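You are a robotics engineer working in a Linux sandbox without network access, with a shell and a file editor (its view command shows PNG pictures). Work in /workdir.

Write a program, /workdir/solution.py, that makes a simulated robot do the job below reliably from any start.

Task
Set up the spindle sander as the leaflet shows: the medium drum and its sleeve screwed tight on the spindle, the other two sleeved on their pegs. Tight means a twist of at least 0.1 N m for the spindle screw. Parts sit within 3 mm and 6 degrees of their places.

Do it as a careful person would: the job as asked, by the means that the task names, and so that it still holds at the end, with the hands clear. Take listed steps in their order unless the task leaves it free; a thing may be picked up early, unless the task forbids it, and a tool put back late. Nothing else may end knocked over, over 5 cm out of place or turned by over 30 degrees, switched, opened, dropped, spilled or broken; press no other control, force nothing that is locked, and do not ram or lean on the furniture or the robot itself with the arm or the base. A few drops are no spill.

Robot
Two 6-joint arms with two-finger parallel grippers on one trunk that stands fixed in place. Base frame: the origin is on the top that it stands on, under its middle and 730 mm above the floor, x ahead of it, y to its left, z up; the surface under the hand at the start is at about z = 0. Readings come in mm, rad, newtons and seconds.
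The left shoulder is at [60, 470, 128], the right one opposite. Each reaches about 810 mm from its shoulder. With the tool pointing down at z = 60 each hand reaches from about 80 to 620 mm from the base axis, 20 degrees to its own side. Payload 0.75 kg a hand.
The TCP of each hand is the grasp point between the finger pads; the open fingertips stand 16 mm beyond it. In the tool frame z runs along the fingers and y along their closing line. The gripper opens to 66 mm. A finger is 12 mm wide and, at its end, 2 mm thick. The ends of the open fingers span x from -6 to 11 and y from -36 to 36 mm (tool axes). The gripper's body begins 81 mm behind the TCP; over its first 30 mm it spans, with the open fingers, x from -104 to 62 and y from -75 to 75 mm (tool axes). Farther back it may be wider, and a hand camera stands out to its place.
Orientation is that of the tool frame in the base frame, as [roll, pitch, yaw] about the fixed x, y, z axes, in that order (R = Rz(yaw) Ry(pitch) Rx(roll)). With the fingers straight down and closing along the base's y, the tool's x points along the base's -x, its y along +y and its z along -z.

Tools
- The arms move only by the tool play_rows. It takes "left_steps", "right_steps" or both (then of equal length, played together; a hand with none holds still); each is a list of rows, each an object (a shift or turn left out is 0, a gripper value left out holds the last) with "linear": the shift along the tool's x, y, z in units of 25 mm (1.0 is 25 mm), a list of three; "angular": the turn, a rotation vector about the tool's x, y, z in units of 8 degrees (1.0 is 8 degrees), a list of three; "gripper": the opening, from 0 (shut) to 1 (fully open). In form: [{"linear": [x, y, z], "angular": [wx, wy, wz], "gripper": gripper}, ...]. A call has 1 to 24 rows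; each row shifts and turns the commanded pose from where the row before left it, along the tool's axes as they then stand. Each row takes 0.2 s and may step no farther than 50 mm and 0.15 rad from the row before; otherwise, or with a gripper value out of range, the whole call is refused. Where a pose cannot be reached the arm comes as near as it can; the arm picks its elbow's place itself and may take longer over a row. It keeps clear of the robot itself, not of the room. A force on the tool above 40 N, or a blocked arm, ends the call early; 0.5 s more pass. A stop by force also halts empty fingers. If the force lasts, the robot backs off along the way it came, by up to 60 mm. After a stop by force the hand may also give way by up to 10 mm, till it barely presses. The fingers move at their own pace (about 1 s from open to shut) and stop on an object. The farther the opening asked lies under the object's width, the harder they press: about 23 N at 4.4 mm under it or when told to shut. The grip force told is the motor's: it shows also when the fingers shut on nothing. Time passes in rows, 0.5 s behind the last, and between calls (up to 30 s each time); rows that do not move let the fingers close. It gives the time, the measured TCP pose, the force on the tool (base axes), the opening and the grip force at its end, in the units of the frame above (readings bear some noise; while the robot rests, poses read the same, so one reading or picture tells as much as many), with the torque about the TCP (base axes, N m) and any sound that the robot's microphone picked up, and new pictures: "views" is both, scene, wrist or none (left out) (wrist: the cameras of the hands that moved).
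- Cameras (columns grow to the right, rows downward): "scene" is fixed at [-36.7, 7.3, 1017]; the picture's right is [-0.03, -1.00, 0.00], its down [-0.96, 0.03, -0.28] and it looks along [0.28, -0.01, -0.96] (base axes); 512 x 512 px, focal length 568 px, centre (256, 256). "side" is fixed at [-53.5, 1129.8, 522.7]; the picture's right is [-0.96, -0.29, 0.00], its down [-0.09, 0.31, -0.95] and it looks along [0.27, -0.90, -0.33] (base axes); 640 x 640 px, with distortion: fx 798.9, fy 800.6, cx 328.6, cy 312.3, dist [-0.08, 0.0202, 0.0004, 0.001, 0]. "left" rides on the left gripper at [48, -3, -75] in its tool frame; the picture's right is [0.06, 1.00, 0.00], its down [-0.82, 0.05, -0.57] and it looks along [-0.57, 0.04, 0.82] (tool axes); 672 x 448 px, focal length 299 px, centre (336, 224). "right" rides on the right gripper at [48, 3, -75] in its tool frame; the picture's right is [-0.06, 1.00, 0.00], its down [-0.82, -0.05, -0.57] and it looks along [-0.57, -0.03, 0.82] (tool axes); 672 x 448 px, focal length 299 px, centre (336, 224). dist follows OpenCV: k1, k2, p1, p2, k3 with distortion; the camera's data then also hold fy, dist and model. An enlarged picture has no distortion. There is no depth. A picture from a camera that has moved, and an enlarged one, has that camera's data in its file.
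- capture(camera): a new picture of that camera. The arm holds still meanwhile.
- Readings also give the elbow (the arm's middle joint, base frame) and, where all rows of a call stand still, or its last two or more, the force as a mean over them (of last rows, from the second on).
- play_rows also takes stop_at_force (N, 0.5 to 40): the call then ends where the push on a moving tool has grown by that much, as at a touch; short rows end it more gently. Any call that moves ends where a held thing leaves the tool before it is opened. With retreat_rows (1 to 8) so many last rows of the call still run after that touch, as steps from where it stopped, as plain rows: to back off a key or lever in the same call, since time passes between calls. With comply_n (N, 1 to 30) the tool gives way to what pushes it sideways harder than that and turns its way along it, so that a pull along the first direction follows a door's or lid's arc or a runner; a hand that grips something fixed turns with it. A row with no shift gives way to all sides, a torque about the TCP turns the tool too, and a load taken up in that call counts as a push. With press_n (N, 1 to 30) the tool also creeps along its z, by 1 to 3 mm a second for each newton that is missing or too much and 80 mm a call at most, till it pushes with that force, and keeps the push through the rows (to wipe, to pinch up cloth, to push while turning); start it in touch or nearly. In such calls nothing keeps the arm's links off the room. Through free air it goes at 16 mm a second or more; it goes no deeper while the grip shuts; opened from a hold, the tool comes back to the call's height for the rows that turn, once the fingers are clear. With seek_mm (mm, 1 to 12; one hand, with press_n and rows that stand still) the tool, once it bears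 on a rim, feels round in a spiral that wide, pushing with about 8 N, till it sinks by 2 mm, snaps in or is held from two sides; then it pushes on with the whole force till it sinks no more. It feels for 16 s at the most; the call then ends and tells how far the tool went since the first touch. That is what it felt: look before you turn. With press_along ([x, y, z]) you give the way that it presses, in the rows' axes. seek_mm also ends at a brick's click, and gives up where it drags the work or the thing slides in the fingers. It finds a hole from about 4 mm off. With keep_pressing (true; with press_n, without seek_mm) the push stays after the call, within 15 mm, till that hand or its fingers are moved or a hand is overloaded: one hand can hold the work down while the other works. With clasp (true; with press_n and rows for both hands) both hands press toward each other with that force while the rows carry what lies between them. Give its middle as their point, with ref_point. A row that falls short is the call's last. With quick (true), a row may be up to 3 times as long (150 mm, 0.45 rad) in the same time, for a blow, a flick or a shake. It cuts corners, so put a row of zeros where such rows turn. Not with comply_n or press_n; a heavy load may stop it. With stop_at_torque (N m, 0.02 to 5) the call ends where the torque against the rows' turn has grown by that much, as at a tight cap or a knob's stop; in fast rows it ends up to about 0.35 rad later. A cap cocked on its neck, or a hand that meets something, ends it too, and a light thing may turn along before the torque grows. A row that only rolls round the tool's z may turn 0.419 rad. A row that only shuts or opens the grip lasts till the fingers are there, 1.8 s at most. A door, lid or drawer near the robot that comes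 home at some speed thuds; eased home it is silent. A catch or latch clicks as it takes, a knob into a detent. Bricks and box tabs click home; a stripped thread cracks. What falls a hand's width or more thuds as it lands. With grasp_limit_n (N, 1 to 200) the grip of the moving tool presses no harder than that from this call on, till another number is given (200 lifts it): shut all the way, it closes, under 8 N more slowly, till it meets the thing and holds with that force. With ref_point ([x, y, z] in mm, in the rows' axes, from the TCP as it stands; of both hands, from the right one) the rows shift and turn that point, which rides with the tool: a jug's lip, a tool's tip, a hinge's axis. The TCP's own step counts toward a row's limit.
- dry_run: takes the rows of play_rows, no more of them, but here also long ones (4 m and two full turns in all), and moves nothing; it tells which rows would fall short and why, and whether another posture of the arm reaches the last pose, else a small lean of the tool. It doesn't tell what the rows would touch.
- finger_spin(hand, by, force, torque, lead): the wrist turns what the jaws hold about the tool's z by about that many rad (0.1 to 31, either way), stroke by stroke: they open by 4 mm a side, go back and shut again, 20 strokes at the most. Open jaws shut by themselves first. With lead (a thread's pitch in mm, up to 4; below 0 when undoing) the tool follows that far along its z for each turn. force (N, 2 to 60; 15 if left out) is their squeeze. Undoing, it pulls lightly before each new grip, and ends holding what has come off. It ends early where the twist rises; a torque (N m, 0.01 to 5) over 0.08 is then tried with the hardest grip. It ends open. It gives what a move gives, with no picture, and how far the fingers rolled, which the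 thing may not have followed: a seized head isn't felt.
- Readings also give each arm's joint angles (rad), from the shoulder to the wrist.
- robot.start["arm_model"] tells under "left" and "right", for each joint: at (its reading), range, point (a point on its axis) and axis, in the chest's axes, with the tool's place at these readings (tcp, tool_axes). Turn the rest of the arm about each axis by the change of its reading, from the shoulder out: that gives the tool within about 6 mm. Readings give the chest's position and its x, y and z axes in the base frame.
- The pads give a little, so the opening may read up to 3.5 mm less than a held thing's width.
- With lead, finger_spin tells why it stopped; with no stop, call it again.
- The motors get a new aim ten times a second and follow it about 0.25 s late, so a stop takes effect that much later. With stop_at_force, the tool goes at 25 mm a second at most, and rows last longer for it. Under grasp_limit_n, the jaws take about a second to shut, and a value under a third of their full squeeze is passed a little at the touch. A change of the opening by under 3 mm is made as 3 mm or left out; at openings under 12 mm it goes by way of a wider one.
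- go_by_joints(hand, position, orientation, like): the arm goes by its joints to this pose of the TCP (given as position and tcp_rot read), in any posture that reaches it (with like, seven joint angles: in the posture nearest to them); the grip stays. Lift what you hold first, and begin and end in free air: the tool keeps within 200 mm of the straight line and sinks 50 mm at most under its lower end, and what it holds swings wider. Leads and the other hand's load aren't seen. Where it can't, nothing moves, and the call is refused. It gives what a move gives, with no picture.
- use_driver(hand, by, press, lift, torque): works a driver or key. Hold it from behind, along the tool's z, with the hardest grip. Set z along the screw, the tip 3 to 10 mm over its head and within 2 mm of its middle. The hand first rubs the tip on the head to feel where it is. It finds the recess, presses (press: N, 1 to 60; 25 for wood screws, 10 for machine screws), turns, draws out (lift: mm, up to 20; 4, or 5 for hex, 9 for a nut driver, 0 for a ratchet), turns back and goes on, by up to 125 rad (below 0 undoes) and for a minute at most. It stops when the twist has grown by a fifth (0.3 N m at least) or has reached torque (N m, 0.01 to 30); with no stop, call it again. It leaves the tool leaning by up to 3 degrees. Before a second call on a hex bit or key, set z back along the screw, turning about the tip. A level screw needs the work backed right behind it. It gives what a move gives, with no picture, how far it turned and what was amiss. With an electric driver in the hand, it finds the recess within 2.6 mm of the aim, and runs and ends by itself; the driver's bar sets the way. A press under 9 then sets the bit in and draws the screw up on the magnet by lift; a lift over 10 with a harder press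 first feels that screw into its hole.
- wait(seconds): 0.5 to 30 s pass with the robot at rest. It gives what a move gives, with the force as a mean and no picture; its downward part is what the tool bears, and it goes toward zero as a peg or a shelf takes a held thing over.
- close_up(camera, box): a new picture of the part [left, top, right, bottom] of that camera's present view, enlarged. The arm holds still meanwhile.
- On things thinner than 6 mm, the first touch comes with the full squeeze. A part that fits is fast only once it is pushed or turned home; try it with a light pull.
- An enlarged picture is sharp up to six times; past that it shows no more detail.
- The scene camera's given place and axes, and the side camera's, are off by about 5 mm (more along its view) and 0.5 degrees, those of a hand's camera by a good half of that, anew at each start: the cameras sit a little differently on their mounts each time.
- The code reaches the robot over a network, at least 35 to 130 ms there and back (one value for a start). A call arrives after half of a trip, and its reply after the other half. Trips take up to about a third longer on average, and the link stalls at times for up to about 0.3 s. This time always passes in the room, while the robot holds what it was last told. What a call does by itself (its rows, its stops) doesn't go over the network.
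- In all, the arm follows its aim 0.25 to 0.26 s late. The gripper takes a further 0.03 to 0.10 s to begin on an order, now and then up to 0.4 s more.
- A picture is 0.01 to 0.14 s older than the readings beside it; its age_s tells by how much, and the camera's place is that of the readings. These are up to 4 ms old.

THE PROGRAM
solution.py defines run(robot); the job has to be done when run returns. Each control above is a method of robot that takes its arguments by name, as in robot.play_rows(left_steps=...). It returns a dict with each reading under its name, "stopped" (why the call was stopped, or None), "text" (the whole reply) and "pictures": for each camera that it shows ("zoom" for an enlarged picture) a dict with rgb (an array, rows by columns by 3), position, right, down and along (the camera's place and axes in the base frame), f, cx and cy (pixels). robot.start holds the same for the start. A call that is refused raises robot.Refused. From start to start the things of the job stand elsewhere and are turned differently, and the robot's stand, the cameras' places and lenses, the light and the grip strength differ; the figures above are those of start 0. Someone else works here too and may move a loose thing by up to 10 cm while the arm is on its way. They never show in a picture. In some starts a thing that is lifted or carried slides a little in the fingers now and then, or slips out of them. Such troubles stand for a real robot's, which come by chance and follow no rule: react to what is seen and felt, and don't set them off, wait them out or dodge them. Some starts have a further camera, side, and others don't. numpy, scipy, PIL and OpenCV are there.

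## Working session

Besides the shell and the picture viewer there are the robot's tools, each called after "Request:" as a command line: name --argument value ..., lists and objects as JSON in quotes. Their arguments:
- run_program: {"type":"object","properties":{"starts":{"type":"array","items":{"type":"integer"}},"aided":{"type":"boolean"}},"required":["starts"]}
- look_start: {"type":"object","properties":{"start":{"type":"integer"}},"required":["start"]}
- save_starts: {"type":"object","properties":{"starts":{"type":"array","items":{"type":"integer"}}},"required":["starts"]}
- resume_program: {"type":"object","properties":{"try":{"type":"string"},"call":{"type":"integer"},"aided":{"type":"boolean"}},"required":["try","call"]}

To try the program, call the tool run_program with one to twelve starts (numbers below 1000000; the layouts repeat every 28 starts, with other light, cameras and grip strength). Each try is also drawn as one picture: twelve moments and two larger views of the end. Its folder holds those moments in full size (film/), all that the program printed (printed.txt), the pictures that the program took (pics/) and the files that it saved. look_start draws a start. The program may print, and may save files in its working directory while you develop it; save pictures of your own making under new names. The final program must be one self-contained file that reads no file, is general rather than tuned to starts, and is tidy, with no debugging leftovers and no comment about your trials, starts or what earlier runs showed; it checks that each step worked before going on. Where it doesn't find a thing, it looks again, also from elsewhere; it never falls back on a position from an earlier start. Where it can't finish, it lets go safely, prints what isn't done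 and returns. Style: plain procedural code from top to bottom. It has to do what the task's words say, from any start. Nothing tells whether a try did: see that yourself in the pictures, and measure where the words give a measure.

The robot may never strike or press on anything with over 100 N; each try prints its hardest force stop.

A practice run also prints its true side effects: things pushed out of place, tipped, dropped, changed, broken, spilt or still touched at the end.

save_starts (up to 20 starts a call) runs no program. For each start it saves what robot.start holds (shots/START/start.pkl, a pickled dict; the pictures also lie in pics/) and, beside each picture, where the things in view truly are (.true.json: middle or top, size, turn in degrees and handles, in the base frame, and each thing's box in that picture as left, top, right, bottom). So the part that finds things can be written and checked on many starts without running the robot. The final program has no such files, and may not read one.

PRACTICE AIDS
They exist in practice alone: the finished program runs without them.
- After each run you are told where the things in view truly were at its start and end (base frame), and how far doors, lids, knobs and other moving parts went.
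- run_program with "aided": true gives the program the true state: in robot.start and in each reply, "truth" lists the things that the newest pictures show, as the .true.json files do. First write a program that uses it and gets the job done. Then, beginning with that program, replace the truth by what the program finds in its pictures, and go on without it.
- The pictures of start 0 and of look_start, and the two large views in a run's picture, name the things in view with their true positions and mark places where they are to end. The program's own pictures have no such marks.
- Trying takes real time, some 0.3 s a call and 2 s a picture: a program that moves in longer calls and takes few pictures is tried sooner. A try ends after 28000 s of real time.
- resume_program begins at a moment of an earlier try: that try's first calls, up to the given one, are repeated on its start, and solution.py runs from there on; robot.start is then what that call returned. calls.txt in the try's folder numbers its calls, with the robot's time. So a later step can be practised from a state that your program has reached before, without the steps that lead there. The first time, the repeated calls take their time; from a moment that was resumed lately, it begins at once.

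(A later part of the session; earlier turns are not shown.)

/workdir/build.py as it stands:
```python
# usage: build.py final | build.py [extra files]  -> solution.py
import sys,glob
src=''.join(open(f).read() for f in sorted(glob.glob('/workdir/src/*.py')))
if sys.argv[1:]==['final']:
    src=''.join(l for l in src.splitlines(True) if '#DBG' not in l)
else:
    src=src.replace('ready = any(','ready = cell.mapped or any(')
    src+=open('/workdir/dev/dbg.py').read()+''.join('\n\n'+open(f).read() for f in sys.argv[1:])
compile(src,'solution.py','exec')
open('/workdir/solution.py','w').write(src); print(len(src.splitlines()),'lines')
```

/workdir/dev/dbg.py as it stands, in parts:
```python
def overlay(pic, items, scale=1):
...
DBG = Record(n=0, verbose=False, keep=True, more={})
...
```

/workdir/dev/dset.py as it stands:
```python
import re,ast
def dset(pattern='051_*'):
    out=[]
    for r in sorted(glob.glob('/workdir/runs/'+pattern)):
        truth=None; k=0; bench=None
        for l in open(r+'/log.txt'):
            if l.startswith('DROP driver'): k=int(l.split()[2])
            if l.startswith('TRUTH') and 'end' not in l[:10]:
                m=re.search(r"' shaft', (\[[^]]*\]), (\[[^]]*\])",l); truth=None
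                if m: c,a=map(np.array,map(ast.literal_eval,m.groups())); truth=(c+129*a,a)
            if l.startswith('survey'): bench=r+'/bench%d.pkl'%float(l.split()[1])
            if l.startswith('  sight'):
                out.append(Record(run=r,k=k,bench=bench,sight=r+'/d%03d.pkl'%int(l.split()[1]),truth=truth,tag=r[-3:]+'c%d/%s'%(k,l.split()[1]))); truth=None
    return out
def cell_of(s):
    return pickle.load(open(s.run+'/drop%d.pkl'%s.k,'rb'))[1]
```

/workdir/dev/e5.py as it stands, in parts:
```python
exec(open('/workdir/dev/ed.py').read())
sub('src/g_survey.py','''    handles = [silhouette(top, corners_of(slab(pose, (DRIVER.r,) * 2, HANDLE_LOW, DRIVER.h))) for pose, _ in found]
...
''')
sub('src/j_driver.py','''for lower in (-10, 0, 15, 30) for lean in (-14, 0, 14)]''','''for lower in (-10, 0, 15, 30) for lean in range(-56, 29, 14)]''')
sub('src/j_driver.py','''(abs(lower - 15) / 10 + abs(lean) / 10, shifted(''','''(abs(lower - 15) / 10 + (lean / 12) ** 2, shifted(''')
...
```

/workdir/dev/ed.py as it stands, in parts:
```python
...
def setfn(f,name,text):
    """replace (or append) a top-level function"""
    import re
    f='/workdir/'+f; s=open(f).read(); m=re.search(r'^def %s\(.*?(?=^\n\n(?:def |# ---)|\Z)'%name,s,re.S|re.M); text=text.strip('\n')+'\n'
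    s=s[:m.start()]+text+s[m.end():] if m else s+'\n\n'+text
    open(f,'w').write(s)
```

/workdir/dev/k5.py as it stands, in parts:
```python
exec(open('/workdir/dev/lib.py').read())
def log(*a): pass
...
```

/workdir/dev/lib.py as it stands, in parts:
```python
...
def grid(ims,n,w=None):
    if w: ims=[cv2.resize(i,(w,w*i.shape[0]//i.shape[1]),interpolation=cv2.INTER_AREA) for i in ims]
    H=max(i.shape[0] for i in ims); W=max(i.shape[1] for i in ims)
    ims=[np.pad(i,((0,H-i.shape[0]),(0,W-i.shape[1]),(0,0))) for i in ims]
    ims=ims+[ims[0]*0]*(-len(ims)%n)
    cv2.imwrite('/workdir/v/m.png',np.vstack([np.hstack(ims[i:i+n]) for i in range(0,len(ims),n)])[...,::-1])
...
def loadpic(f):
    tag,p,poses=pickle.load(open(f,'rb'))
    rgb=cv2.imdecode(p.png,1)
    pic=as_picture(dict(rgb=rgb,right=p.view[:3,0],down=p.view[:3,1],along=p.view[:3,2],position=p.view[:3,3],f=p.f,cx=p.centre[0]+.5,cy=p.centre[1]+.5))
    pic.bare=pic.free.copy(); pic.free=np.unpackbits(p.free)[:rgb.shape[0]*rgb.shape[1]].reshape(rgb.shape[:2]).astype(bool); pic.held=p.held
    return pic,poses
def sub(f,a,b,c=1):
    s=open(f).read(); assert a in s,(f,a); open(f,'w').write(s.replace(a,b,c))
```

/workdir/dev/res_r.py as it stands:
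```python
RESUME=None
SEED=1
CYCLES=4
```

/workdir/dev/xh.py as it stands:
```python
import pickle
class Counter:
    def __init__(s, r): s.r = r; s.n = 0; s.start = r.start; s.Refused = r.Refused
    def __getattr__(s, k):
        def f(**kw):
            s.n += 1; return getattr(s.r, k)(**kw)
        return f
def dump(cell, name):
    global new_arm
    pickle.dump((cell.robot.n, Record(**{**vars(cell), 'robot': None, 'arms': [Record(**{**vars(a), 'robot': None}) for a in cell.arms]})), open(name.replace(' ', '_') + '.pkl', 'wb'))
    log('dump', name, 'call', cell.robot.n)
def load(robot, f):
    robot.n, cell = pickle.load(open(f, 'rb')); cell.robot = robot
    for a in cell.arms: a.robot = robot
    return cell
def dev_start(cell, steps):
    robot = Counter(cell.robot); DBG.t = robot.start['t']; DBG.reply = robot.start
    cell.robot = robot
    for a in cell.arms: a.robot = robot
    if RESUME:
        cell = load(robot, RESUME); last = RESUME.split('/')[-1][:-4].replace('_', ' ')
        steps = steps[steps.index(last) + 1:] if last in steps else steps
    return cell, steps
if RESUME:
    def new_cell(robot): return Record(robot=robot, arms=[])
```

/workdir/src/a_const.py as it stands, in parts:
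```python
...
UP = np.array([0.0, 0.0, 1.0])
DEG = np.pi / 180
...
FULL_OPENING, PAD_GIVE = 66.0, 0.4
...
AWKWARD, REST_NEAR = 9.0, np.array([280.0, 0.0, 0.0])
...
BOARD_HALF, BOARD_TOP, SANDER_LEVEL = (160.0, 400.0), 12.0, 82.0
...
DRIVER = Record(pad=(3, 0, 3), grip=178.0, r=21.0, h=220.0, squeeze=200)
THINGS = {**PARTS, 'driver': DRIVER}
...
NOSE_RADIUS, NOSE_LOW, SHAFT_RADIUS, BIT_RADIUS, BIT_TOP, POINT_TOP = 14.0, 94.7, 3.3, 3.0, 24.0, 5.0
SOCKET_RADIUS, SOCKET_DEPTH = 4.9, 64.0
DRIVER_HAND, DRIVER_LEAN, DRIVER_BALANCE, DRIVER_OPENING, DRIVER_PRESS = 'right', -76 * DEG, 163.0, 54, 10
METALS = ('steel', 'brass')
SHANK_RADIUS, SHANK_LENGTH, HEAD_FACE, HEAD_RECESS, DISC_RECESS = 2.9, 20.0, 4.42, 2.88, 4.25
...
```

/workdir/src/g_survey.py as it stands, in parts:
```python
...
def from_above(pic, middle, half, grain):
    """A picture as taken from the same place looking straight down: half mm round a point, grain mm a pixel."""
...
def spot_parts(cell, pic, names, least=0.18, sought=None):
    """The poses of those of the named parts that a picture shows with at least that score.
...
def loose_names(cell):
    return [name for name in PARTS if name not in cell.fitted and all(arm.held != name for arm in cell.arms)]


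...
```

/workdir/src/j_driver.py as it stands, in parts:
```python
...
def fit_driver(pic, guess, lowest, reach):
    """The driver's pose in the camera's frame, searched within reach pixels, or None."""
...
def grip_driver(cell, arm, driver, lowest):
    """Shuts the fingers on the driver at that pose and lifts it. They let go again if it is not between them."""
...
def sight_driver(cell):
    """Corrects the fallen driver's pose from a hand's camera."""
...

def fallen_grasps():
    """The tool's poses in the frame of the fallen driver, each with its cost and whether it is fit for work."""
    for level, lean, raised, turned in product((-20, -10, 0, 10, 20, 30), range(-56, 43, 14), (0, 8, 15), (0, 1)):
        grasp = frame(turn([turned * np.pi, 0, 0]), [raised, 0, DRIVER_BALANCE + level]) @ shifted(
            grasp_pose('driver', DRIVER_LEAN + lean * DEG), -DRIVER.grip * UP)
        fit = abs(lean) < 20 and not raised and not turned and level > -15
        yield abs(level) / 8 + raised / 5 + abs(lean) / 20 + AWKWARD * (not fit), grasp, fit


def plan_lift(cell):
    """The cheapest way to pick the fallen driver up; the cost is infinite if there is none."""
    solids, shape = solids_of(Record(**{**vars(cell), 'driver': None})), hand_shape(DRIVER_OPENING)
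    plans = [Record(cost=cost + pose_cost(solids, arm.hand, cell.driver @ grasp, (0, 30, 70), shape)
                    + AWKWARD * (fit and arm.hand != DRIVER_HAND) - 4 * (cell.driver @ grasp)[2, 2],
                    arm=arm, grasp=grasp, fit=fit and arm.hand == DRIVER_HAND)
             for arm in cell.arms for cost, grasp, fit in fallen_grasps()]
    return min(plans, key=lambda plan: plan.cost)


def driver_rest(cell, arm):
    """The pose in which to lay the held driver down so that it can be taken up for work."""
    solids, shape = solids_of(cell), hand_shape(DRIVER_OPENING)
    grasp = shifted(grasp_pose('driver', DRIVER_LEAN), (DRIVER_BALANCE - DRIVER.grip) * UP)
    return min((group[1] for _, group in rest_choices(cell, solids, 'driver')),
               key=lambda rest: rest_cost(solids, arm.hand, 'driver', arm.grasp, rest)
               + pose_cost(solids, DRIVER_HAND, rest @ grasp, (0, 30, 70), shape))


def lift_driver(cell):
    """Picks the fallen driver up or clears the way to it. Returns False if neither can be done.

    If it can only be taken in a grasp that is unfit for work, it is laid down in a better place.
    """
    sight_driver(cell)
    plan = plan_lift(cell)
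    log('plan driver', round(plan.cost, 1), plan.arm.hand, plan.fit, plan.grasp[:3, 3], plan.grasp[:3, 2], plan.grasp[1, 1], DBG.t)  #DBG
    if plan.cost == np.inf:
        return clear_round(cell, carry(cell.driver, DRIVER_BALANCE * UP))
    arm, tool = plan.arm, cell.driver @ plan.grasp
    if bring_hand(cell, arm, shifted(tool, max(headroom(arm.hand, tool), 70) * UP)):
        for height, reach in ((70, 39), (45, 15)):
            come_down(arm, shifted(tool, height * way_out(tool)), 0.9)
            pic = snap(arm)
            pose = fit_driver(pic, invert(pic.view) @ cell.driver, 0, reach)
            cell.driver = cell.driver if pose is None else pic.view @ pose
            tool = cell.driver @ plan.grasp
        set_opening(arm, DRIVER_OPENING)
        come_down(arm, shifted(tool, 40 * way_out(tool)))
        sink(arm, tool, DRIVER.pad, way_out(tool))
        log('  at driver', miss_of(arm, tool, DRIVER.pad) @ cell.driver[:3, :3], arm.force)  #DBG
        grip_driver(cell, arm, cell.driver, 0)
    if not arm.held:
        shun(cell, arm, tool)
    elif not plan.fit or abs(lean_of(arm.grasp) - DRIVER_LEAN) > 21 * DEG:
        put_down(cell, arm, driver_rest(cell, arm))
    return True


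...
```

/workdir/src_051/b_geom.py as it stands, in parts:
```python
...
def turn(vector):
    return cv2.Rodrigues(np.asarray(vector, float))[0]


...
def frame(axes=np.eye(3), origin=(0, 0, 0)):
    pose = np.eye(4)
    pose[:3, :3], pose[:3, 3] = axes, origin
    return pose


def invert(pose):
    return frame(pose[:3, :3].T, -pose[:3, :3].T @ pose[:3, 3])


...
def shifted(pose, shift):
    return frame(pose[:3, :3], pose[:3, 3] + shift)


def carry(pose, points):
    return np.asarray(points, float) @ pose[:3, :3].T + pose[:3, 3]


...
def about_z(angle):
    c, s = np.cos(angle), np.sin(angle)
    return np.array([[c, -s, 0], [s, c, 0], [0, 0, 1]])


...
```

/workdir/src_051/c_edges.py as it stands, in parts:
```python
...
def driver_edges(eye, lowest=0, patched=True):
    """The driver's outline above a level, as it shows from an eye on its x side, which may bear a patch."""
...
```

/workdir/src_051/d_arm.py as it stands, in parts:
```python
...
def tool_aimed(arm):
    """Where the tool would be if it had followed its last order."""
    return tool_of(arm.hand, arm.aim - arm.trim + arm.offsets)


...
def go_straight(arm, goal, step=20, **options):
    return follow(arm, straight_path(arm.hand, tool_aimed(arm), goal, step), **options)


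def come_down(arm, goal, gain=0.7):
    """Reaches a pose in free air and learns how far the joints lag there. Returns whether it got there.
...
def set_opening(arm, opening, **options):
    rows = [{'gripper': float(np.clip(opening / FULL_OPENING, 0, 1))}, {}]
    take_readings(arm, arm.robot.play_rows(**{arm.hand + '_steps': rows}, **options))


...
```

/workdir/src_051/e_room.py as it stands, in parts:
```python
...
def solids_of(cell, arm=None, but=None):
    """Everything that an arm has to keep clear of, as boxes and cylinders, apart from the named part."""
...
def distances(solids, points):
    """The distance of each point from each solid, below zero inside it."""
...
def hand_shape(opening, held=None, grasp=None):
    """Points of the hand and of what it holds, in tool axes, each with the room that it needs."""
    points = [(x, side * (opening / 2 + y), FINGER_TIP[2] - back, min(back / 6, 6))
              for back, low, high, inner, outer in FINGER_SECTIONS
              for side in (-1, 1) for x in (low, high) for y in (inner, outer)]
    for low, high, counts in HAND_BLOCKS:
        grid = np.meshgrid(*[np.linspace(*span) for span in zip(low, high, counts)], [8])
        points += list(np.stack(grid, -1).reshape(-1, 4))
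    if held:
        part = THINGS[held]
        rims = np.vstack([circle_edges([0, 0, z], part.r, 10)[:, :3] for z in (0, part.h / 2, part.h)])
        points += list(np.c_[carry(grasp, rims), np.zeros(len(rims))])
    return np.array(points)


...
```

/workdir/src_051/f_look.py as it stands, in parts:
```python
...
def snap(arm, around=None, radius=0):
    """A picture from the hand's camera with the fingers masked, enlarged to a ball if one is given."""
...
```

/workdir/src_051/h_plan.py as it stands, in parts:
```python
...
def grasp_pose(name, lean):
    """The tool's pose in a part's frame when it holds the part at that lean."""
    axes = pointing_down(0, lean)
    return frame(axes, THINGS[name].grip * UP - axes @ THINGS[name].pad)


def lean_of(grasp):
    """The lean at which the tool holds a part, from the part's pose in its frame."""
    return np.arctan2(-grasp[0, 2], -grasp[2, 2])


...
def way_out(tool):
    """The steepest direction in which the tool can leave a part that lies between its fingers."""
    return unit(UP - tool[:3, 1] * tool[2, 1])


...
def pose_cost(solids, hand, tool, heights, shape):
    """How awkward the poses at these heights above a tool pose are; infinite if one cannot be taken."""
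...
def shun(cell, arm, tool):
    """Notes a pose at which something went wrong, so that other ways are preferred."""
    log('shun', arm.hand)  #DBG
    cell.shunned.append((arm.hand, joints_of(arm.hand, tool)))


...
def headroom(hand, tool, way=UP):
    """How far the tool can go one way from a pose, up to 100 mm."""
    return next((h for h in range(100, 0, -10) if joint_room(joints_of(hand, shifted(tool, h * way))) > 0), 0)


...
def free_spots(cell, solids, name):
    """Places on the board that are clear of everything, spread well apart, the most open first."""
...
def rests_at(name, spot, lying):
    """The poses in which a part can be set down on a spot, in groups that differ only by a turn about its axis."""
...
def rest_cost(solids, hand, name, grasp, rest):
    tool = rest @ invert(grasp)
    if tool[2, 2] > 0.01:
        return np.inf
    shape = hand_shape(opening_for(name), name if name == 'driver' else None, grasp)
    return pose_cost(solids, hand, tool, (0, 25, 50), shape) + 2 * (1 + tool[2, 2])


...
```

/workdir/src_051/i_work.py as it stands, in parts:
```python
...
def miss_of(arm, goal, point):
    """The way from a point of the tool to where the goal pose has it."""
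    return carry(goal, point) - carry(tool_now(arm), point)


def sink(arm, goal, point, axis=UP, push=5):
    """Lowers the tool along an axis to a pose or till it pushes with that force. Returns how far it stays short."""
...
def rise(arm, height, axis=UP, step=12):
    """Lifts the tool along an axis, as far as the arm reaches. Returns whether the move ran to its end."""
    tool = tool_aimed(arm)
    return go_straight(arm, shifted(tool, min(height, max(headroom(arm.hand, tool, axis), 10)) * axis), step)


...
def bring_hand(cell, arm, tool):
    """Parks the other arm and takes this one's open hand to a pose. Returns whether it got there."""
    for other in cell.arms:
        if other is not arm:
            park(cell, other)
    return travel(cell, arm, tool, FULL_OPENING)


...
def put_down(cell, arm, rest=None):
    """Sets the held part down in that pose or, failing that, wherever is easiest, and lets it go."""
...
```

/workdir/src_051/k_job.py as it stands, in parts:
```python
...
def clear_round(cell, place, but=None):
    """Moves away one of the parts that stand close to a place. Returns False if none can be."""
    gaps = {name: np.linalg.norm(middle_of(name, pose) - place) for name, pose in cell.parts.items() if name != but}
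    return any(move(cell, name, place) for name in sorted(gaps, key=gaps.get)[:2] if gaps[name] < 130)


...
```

View /workdir/v/m.png

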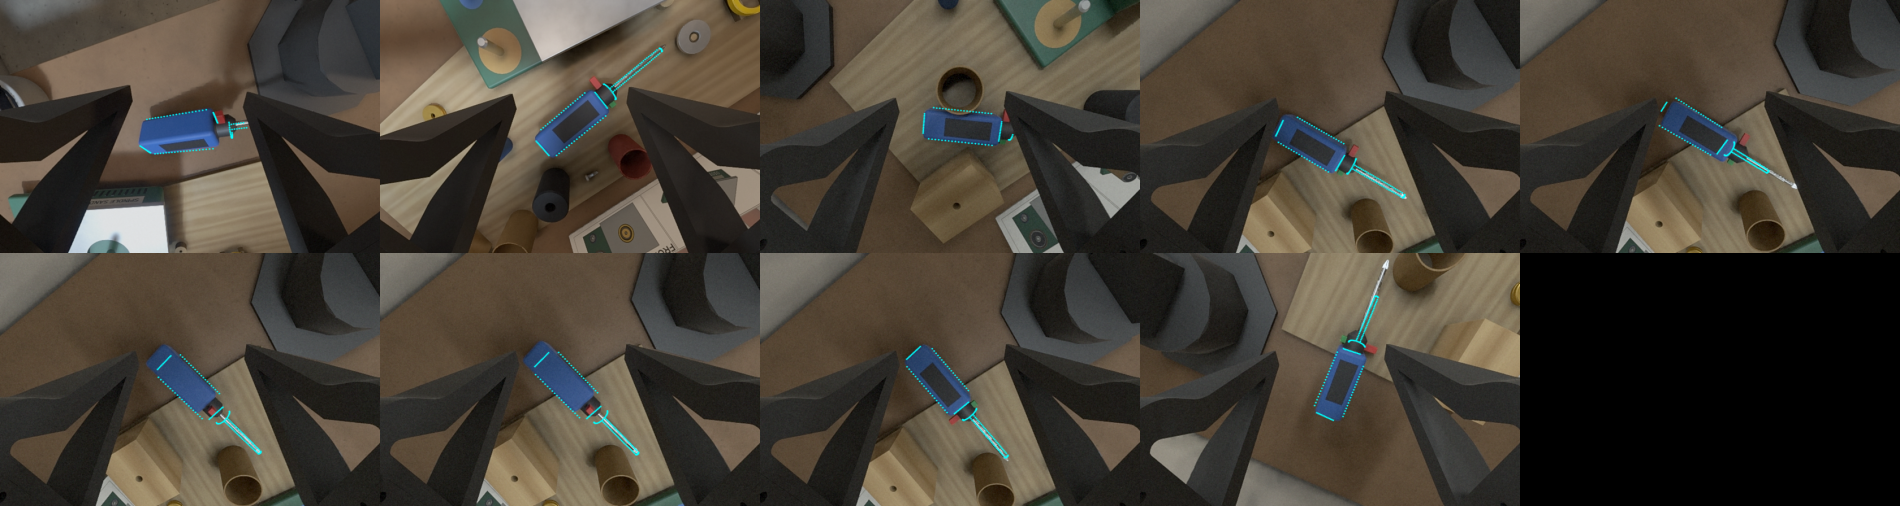

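```bash
cd /workdir && cat > /tmp/e3.py <<'EOF'
exec(open('/workdir/dev/ed.py').read())
setfn('src/j_driver.py','fallen_grasps','''def fallen_grasp(level, lean, turned, raised=0, roll=0):
    """The tool's pose in the frame of the fallen driver, with the camera toward its tip or turned round."""
    place = frame(about_z(roll * DEG) @ turn([turned * np.pi, 0, 0]), [raised, 0, level])
    return place @ shifted(grasp_pose('driver', DRIVER_LEAN + lean * DEG), -DRIVER.grip * UP)
''')
setfn('src/j_driver.py','plan_lift','''def plan_lift(cell, solids):
    """The cheapest way to pick the fallen driver up; the cost is infinite if there is none."""
    plans = []
    for arm, opening in product(cell.arms, (FULL_OPENING, DRIVER_OPENING)):
        shape = hand_shape(opening)
        for level, lean, turned, raised in product(range(-20, 31, 10), range(-56, 43, 14), (0, 1), (0, 8, 15)):
            grasp = fallen_grasp(DRIVER_BALANCE + level, lean, turned, raised)
            fit = arm.hand == DRIVER_HAND and abs(lean) < 20 and not raised and not turned and level > -15
            cost = abs(level) / 8 + raised / 5 + abs(lean) / 20 + AWKWARD * (not fit) + (FULL_OPENING - opening) / 6
            cost += pose_cost(solids, arm.hand, cell.driver @ grasp, (0, 30, 70), shape) - 4 * (cell.driver @ grasp)[2, 2]
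            plans.append(Record(cost=cost, arm=arm, grasp=grasp, opening=opening, fit=fit, pull=None))
    return min(plans, key=lambda plan: plan.cost)


def free_pulls(cell, solids):
    """The shifts that best draw the fallen driver, tip first, to where its handle has room, each with its cost."""
    levels = np.linspace(0, DRIVER.h, 12)
    line, handle = carry(cell.driver, np.outer(levels, UP)), levels > NOSE_LOW
    heading, found = np.arctan2(-cell.driver[1, 2], -cell.driver[0, 2]), []
    for bend, length in product(range(-90, 91, 15), (50, 90, 130)):
        pull = about_z(heading + bend * DEG) @ [length, 0, 15]
        room = np.array([distances(solids, line + share * pull)[2:] - np.where(handle, DRIVER.r, SHAFT_RADIUS)
                         for share in np.linspace(0, 1, 6)])
        outside = np.abs(carry(invert(cell.board), line[handle] + pull)[:, :2]) - BOARD_HALF
        if (room.min(2) > np.minimum(room[0].min(1), 0) - 5).all():
            cost = (50 - min(room[-1][:, handle].min(), 50)) / 4 + np.clip(outside.max() + 20, 0, 40) / 10
            found.append((cost + abs(bend) / 30 + length / 100, pull))
    return sorted(found, key=lambda choice: choice[0])[:8]


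def plan_pull(cell, solids):
    """The cheapest way to draw the fallen driver into the open by its shaft."""
    shape, plans = hand_shape(SHAFT_OPENING), [Record(cost=np.inf)]
    for (cost, pull), arm in product(free_pulls(cell, solids), cell.arms):
        for level, lean, turned, roll in product((30, 50, 70), (-42, -14, 14), (0, 1), (-25, 0, 25)):
            grasp = fallen_grasp(level, lean, turned, roll=roll)
            way = [pose_cost(solids, arm.hand, shifted(cell.driver @ grasp, share * pull), (0, 70), shape)
                   for share in (0, 0.5, 1)]
            plans.append(Record(cost=2 * AWKWARD + cost + max(way) + (abs(roll) + 70 - level) / 20 - turned,
                                arm=arm, grasp=grasp, opening=SHAFT_OPENING, pull=pull))
    return min(plans, key=lambda plan: plan.cost)
''')
setfn('src/j_driver.py','driver_rest','''def driver_rest(cell, arm):
    """The pose in which to lay the held driver down so that it can be taken up for work."""
    solids, shape, grasp = solids_of(cell), hand_shape(FULL_OPENING), fallen_grasp(DRIVER_BALANCE, 0, 0)
    rests = [rest @ frame(origin=(DRIVER.h / 2 - DRIVER_BALANCE) * UP) for spot in free_spots(cell, solids, 'driver')
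             for _, rest in rests_at('driver', spot, True)]
    return min(rests, default=None, key=lambda rest: rest_cost(solids, arm.hand, 'driver', arm.grasp, rest)
               + pose_cost(solids, DRIVER_HAND, rest @ grasp, (0, 30, 70), shape)
               + np.linalg.norm(carry(rest, DRIVER_BALANCE * UP) - cell.board[:3, 3]) / 150)
''')
setfn('src/j_driver.py','lift_driver','''def reach_fallen(cell, plan):
    """Guides the open fingers round the fallen driver. Returns whether they got there."""
    arm, tool = plan.arm, cell.driver @ plan.grasp
    if not bring_hand(cell, arm, shifted(tool, max(headroom(arm.hand, tool), 70) * UP)):
        return False
    for height, reach in ((70, 39), (45, 15)):
        come_down(arm, shifted(tool, height * way_out(tool)), 0.9)
        pic = snap(arm)
        pose = fit_driver(pic, invert(pic.view) @ cell.driver, 0, reach)
        cell.driver = cell.driver if pose is None else pic.view @ pose
        tool = cell.driver @ plan.grasp
    set_opening(arm, plan.opening)
    for attempt in range(3):
        come_down(arm, shifted(tool, 40 * way_out(tool)))
        if abs(miss_of(arm, tool, DRIVER.pad) @ tool[:3, 1]) < 2:
            break
    short = sink(arm, tool, DRIVER.pad, way_out(tool))
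    log('  at driver', miss_of(arm, tool, DRIVER.pad) @ cell.driver[:3, :3], arm.force)  #DBG
    return short < 12


def lift_driver(cell):
    """Picks the fallen driver up, draws it into the open or clears the way to it. Returns False if none can be done.

    If it can only be taken in a grasp that is unfit for work, it is laid down in a better place.
    """
    sight_driver(cell)
    solids = solids_of(Record(**{**vars(cell), 'driver': None}))
    plan = plan_lift(cell, solids)
    if plan.cost > 2.5 * AWKWARD:
        plan = min(plan, plan_pull(cell, solids), key=lambda plan: plan.cost)
    log('plan driver', round(plan.cost, 1), plan.arm.hand, plan.opening, plan.pull, plan.grasp[:3, 3], plan.grasp[:3, 2], plan.grasp[1, 1], DBG.t)  #DBG
    if plan.cost == np.inf:
        return clear_round(cell, carry(cell.driver, DRIVER_BALANCE * UP))
    arm, tool = plan.arm, cell.driver @ plan.grasp
    reached = reach_fallen(cell, plan)
    if reached and plan.pull is None:
        grip_driver(cell, arm, cell.driver, 0)
    elif reached:
        set_opening(arm, 0, grasp_limit_n=DRIVER.squeeze)
        log('  shaft', arm.width)  #DBG
        go_straight(arm, shifted(tool_aimed(arm), plan.pull), 5, stop_at_force=20)
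        set_opening(arm, plan.opening)
    if not arm.held:
        shun(cell, arm, tool)
        rise(arm, 80)
    elif not plan.fit or abs(lean_of(arm.grasp) - DRIVER_LEAN) > 21 * DEG:
        put_down(cell, arm, driver_rest(cell, arm))
    return True
''')
sub('src/a_const.py','''DRIVER_HAND, DRIVER_LEAN, DRIVER_BALANCE, DRIVER_OPENING, DRIVER_PRESS = 'right', -76 * DEG, 163.0, 54, 10
''','''DRIVER_HAND, DRIVER_LEAN, DRIVER_BALANCE, DRIVER_PRESS = 'right', -76 * DEG, 163.0, 10
DRIVER_OPENING, SHAFT_OPENING = 54, 30
''')
sub('src/e_room.py','''for z in (0, part.h / 2, part.h)])''','''for z in levels])''')
sub('src/e_room.py','''        part = THINGS[held]
''','''        part = THINGS[held]
        levels = np.linspace(0, part.h, 5 if held == 'driver' else 3)
''')
EOF
python3 /tmp/e3.py && cat > /tmp/s7.py <<'EOF'
exec(open('/workdir/dev/lib.py').read()); exec(open('/workdir/dev/dset.py').read())
log=lambda *a:None
import time
D=dset(); ims=[]
for s in D:
    if s.tag not in ('180c1/15','188c3/34','196c4/42','199c4/61','199c4/81','203c1/15','192c4/69','188c1/15','201c1/15','201c4/101'): continue
    pic,poses=loadpic(s.sight); cell=cell_of(s); cell.driver=pic.view@poses[0]@frame(origin=-DRIVER.grip*UP)
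    bp,_=loadpic(s.bench); cell.parts.update(spot_parts(cell,bp,loose_names(cell)))
    solids=solids_of(Record(**{**vars(cell),'driver':None})); t=time.time()
    a=plan_lift(cell,solids); t1=time.time(); b=plan_pull(cell,solids)
    print(s.tag, round(a.cost,1), a.opening, round(b.cost,1), *( (b.arm.hand,b.pull,b.grasp[:3,3],b.grasp[:3,2]) if b.cost<np.inf else ()), [round(c,1) for c,_ in free_pulls(cell,solids)], round(t1-t), round(time.time()-t1))
    near=from_above(bp,carry(cell.driver,100*UP),240,1.2); near.rgb=np.clip(near.image,0,255).astype(np.uint8)
    it=[(invert(near.view)@cell.driver,lambda e:driver_edges(e,0,False),False)]
    if b.cost<np.inf: it.append((invert(near.view)@shifted(cell.driver,b.pull),lambda e:driver_edges(e,0,False),False))
    im=overlay(near,it); cv2.putText(im,s.tag,(5,20),0,0.7,(255,255,0),2); ims.append(im)
grid(ims,5,380)
EOF
python3 /tmp/s7.py
```

```text
180c1/15 inf 66.0 inf [] 1 0
188c1/15 5.1 66.0 26.9 right [  8.96 -49.19  15.  ] [ 1.24  0.   74.06] [-0.88 -0.   -0.47] [np.float64(7.1), np.float64(8.6), np.float64(8.8), np.float64(9.3), np.float64(10.7), np.float64(10.9), np.float64(13.7), np.float64(13.9)] 1 2
188c3/34 inf 66.0 inf [np.float64(16.0), np.float64(16.5), np.float64(17.3), np.float64(17.7), np.float64(19.4)] 0 0
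192c4/69 27.2 54 inf [np.float64(12.0), np.float64(12.1), np.float64(13.7), np.float64(15.0), np.float64(16.4), np.float64(19.0), np.float64(21.6), np.float64(24.0)] 1 1
196c4/42 29.9 54 26.2 right [  5.07 -89.86  15.  ] [ 4.06  0.   71.24] [-0.88  0.    0.47] [np.float64(7.5), np.float64(11.8), np.float64(12.2), np.float64(12.7)] 1 1
199c4/61 35.6 54 inf [np.float64(8.8), np.float64(9.6), np.float64(13.8), np.float64(14.9), np.float64(15.8), np.float64(16.1), np.float64(18.5)] 1 2
199c4/81 inf 66.0 27.2 left [-40.07  29.91  15.  ] [ 3.68  1.71 31.24] [-0.8  -0.37  0.47] [np.float64(5.0), np.float64(5.1), np.float64(6.7), np.float64(7.1), np.float64(7.3), np.float64(8.4), np.float64(8.4), np.float64(8.7)] 0 1
201c1/15 14.8 66.0 34.3 right [-81.53 -38.12  15.  ] [ 4.06  0.   71.24] [-0.88  0.    0.47] [np.float64(13.3), np.float64(14.7), np.float64(15.6), np.float64(16.0), np.float64(16.5)] 1 1
201c4/101 23.3 66.0 inf [] 0 0
203c1/15 inf 66.0 38.1 right [ -7.02 -49.51  15.  ] [ 3.68  1.71 31.24] [-0.8  -0.37  0.47] [np.float64(12.4), np.float64(12.8), np.float64(13.2)] 1 1
```

View /workdir/v/m.png

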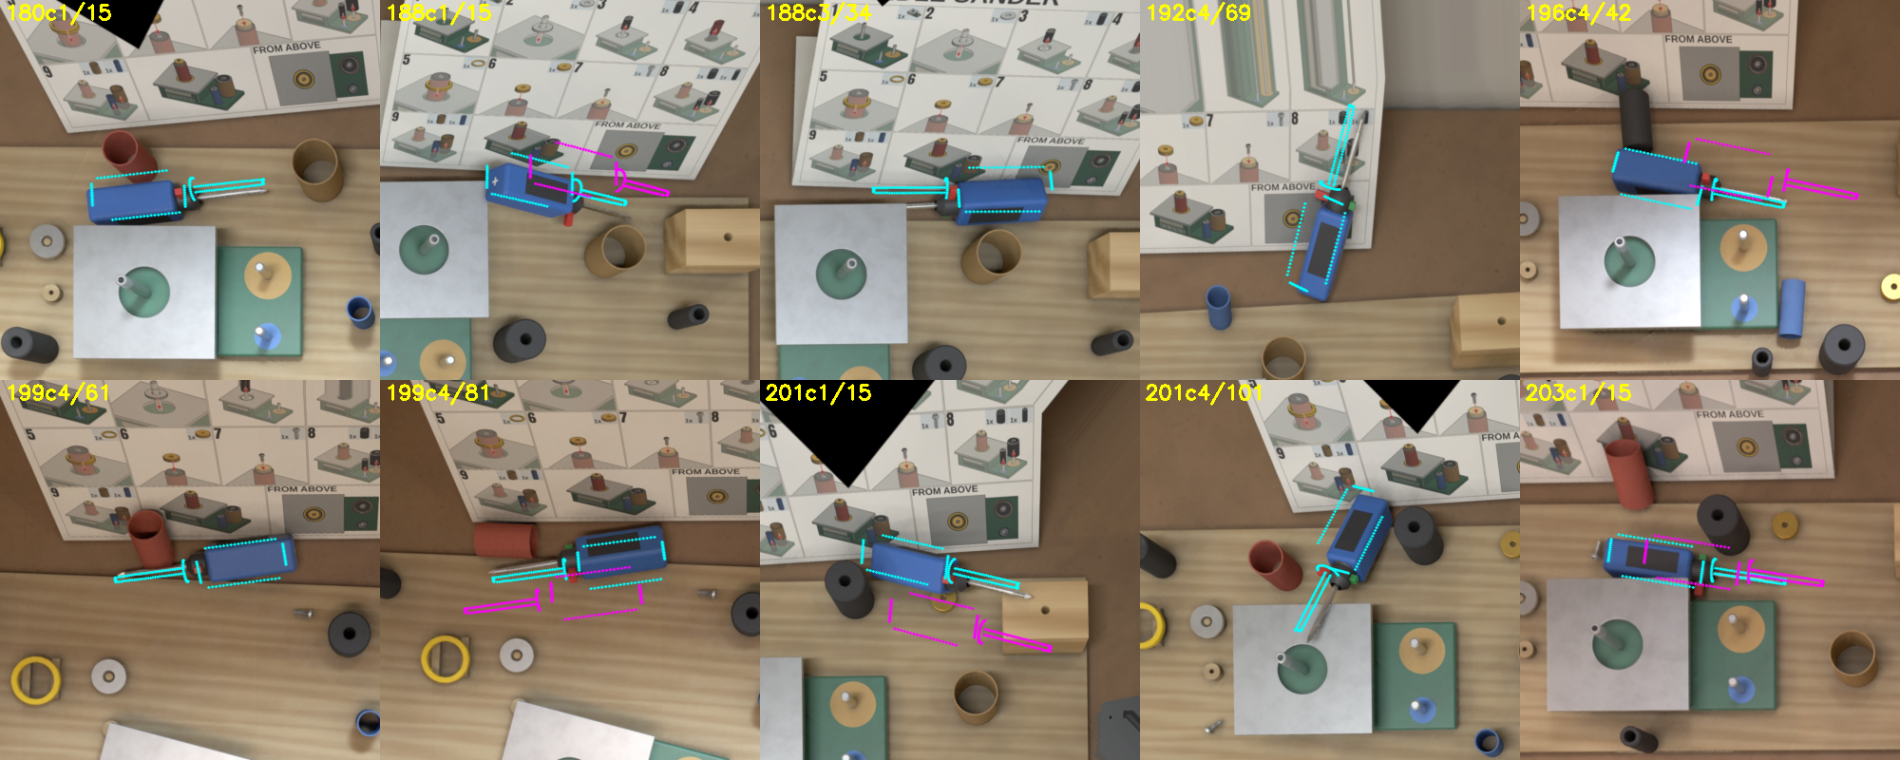

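```bash
cd /workdir && python3 build.py dev/res_r.py dev/xh.py dev/xr.py && python3 -c "import ast;ast.parse(open('solution.py').read())"
```

```text
2642 lines
```

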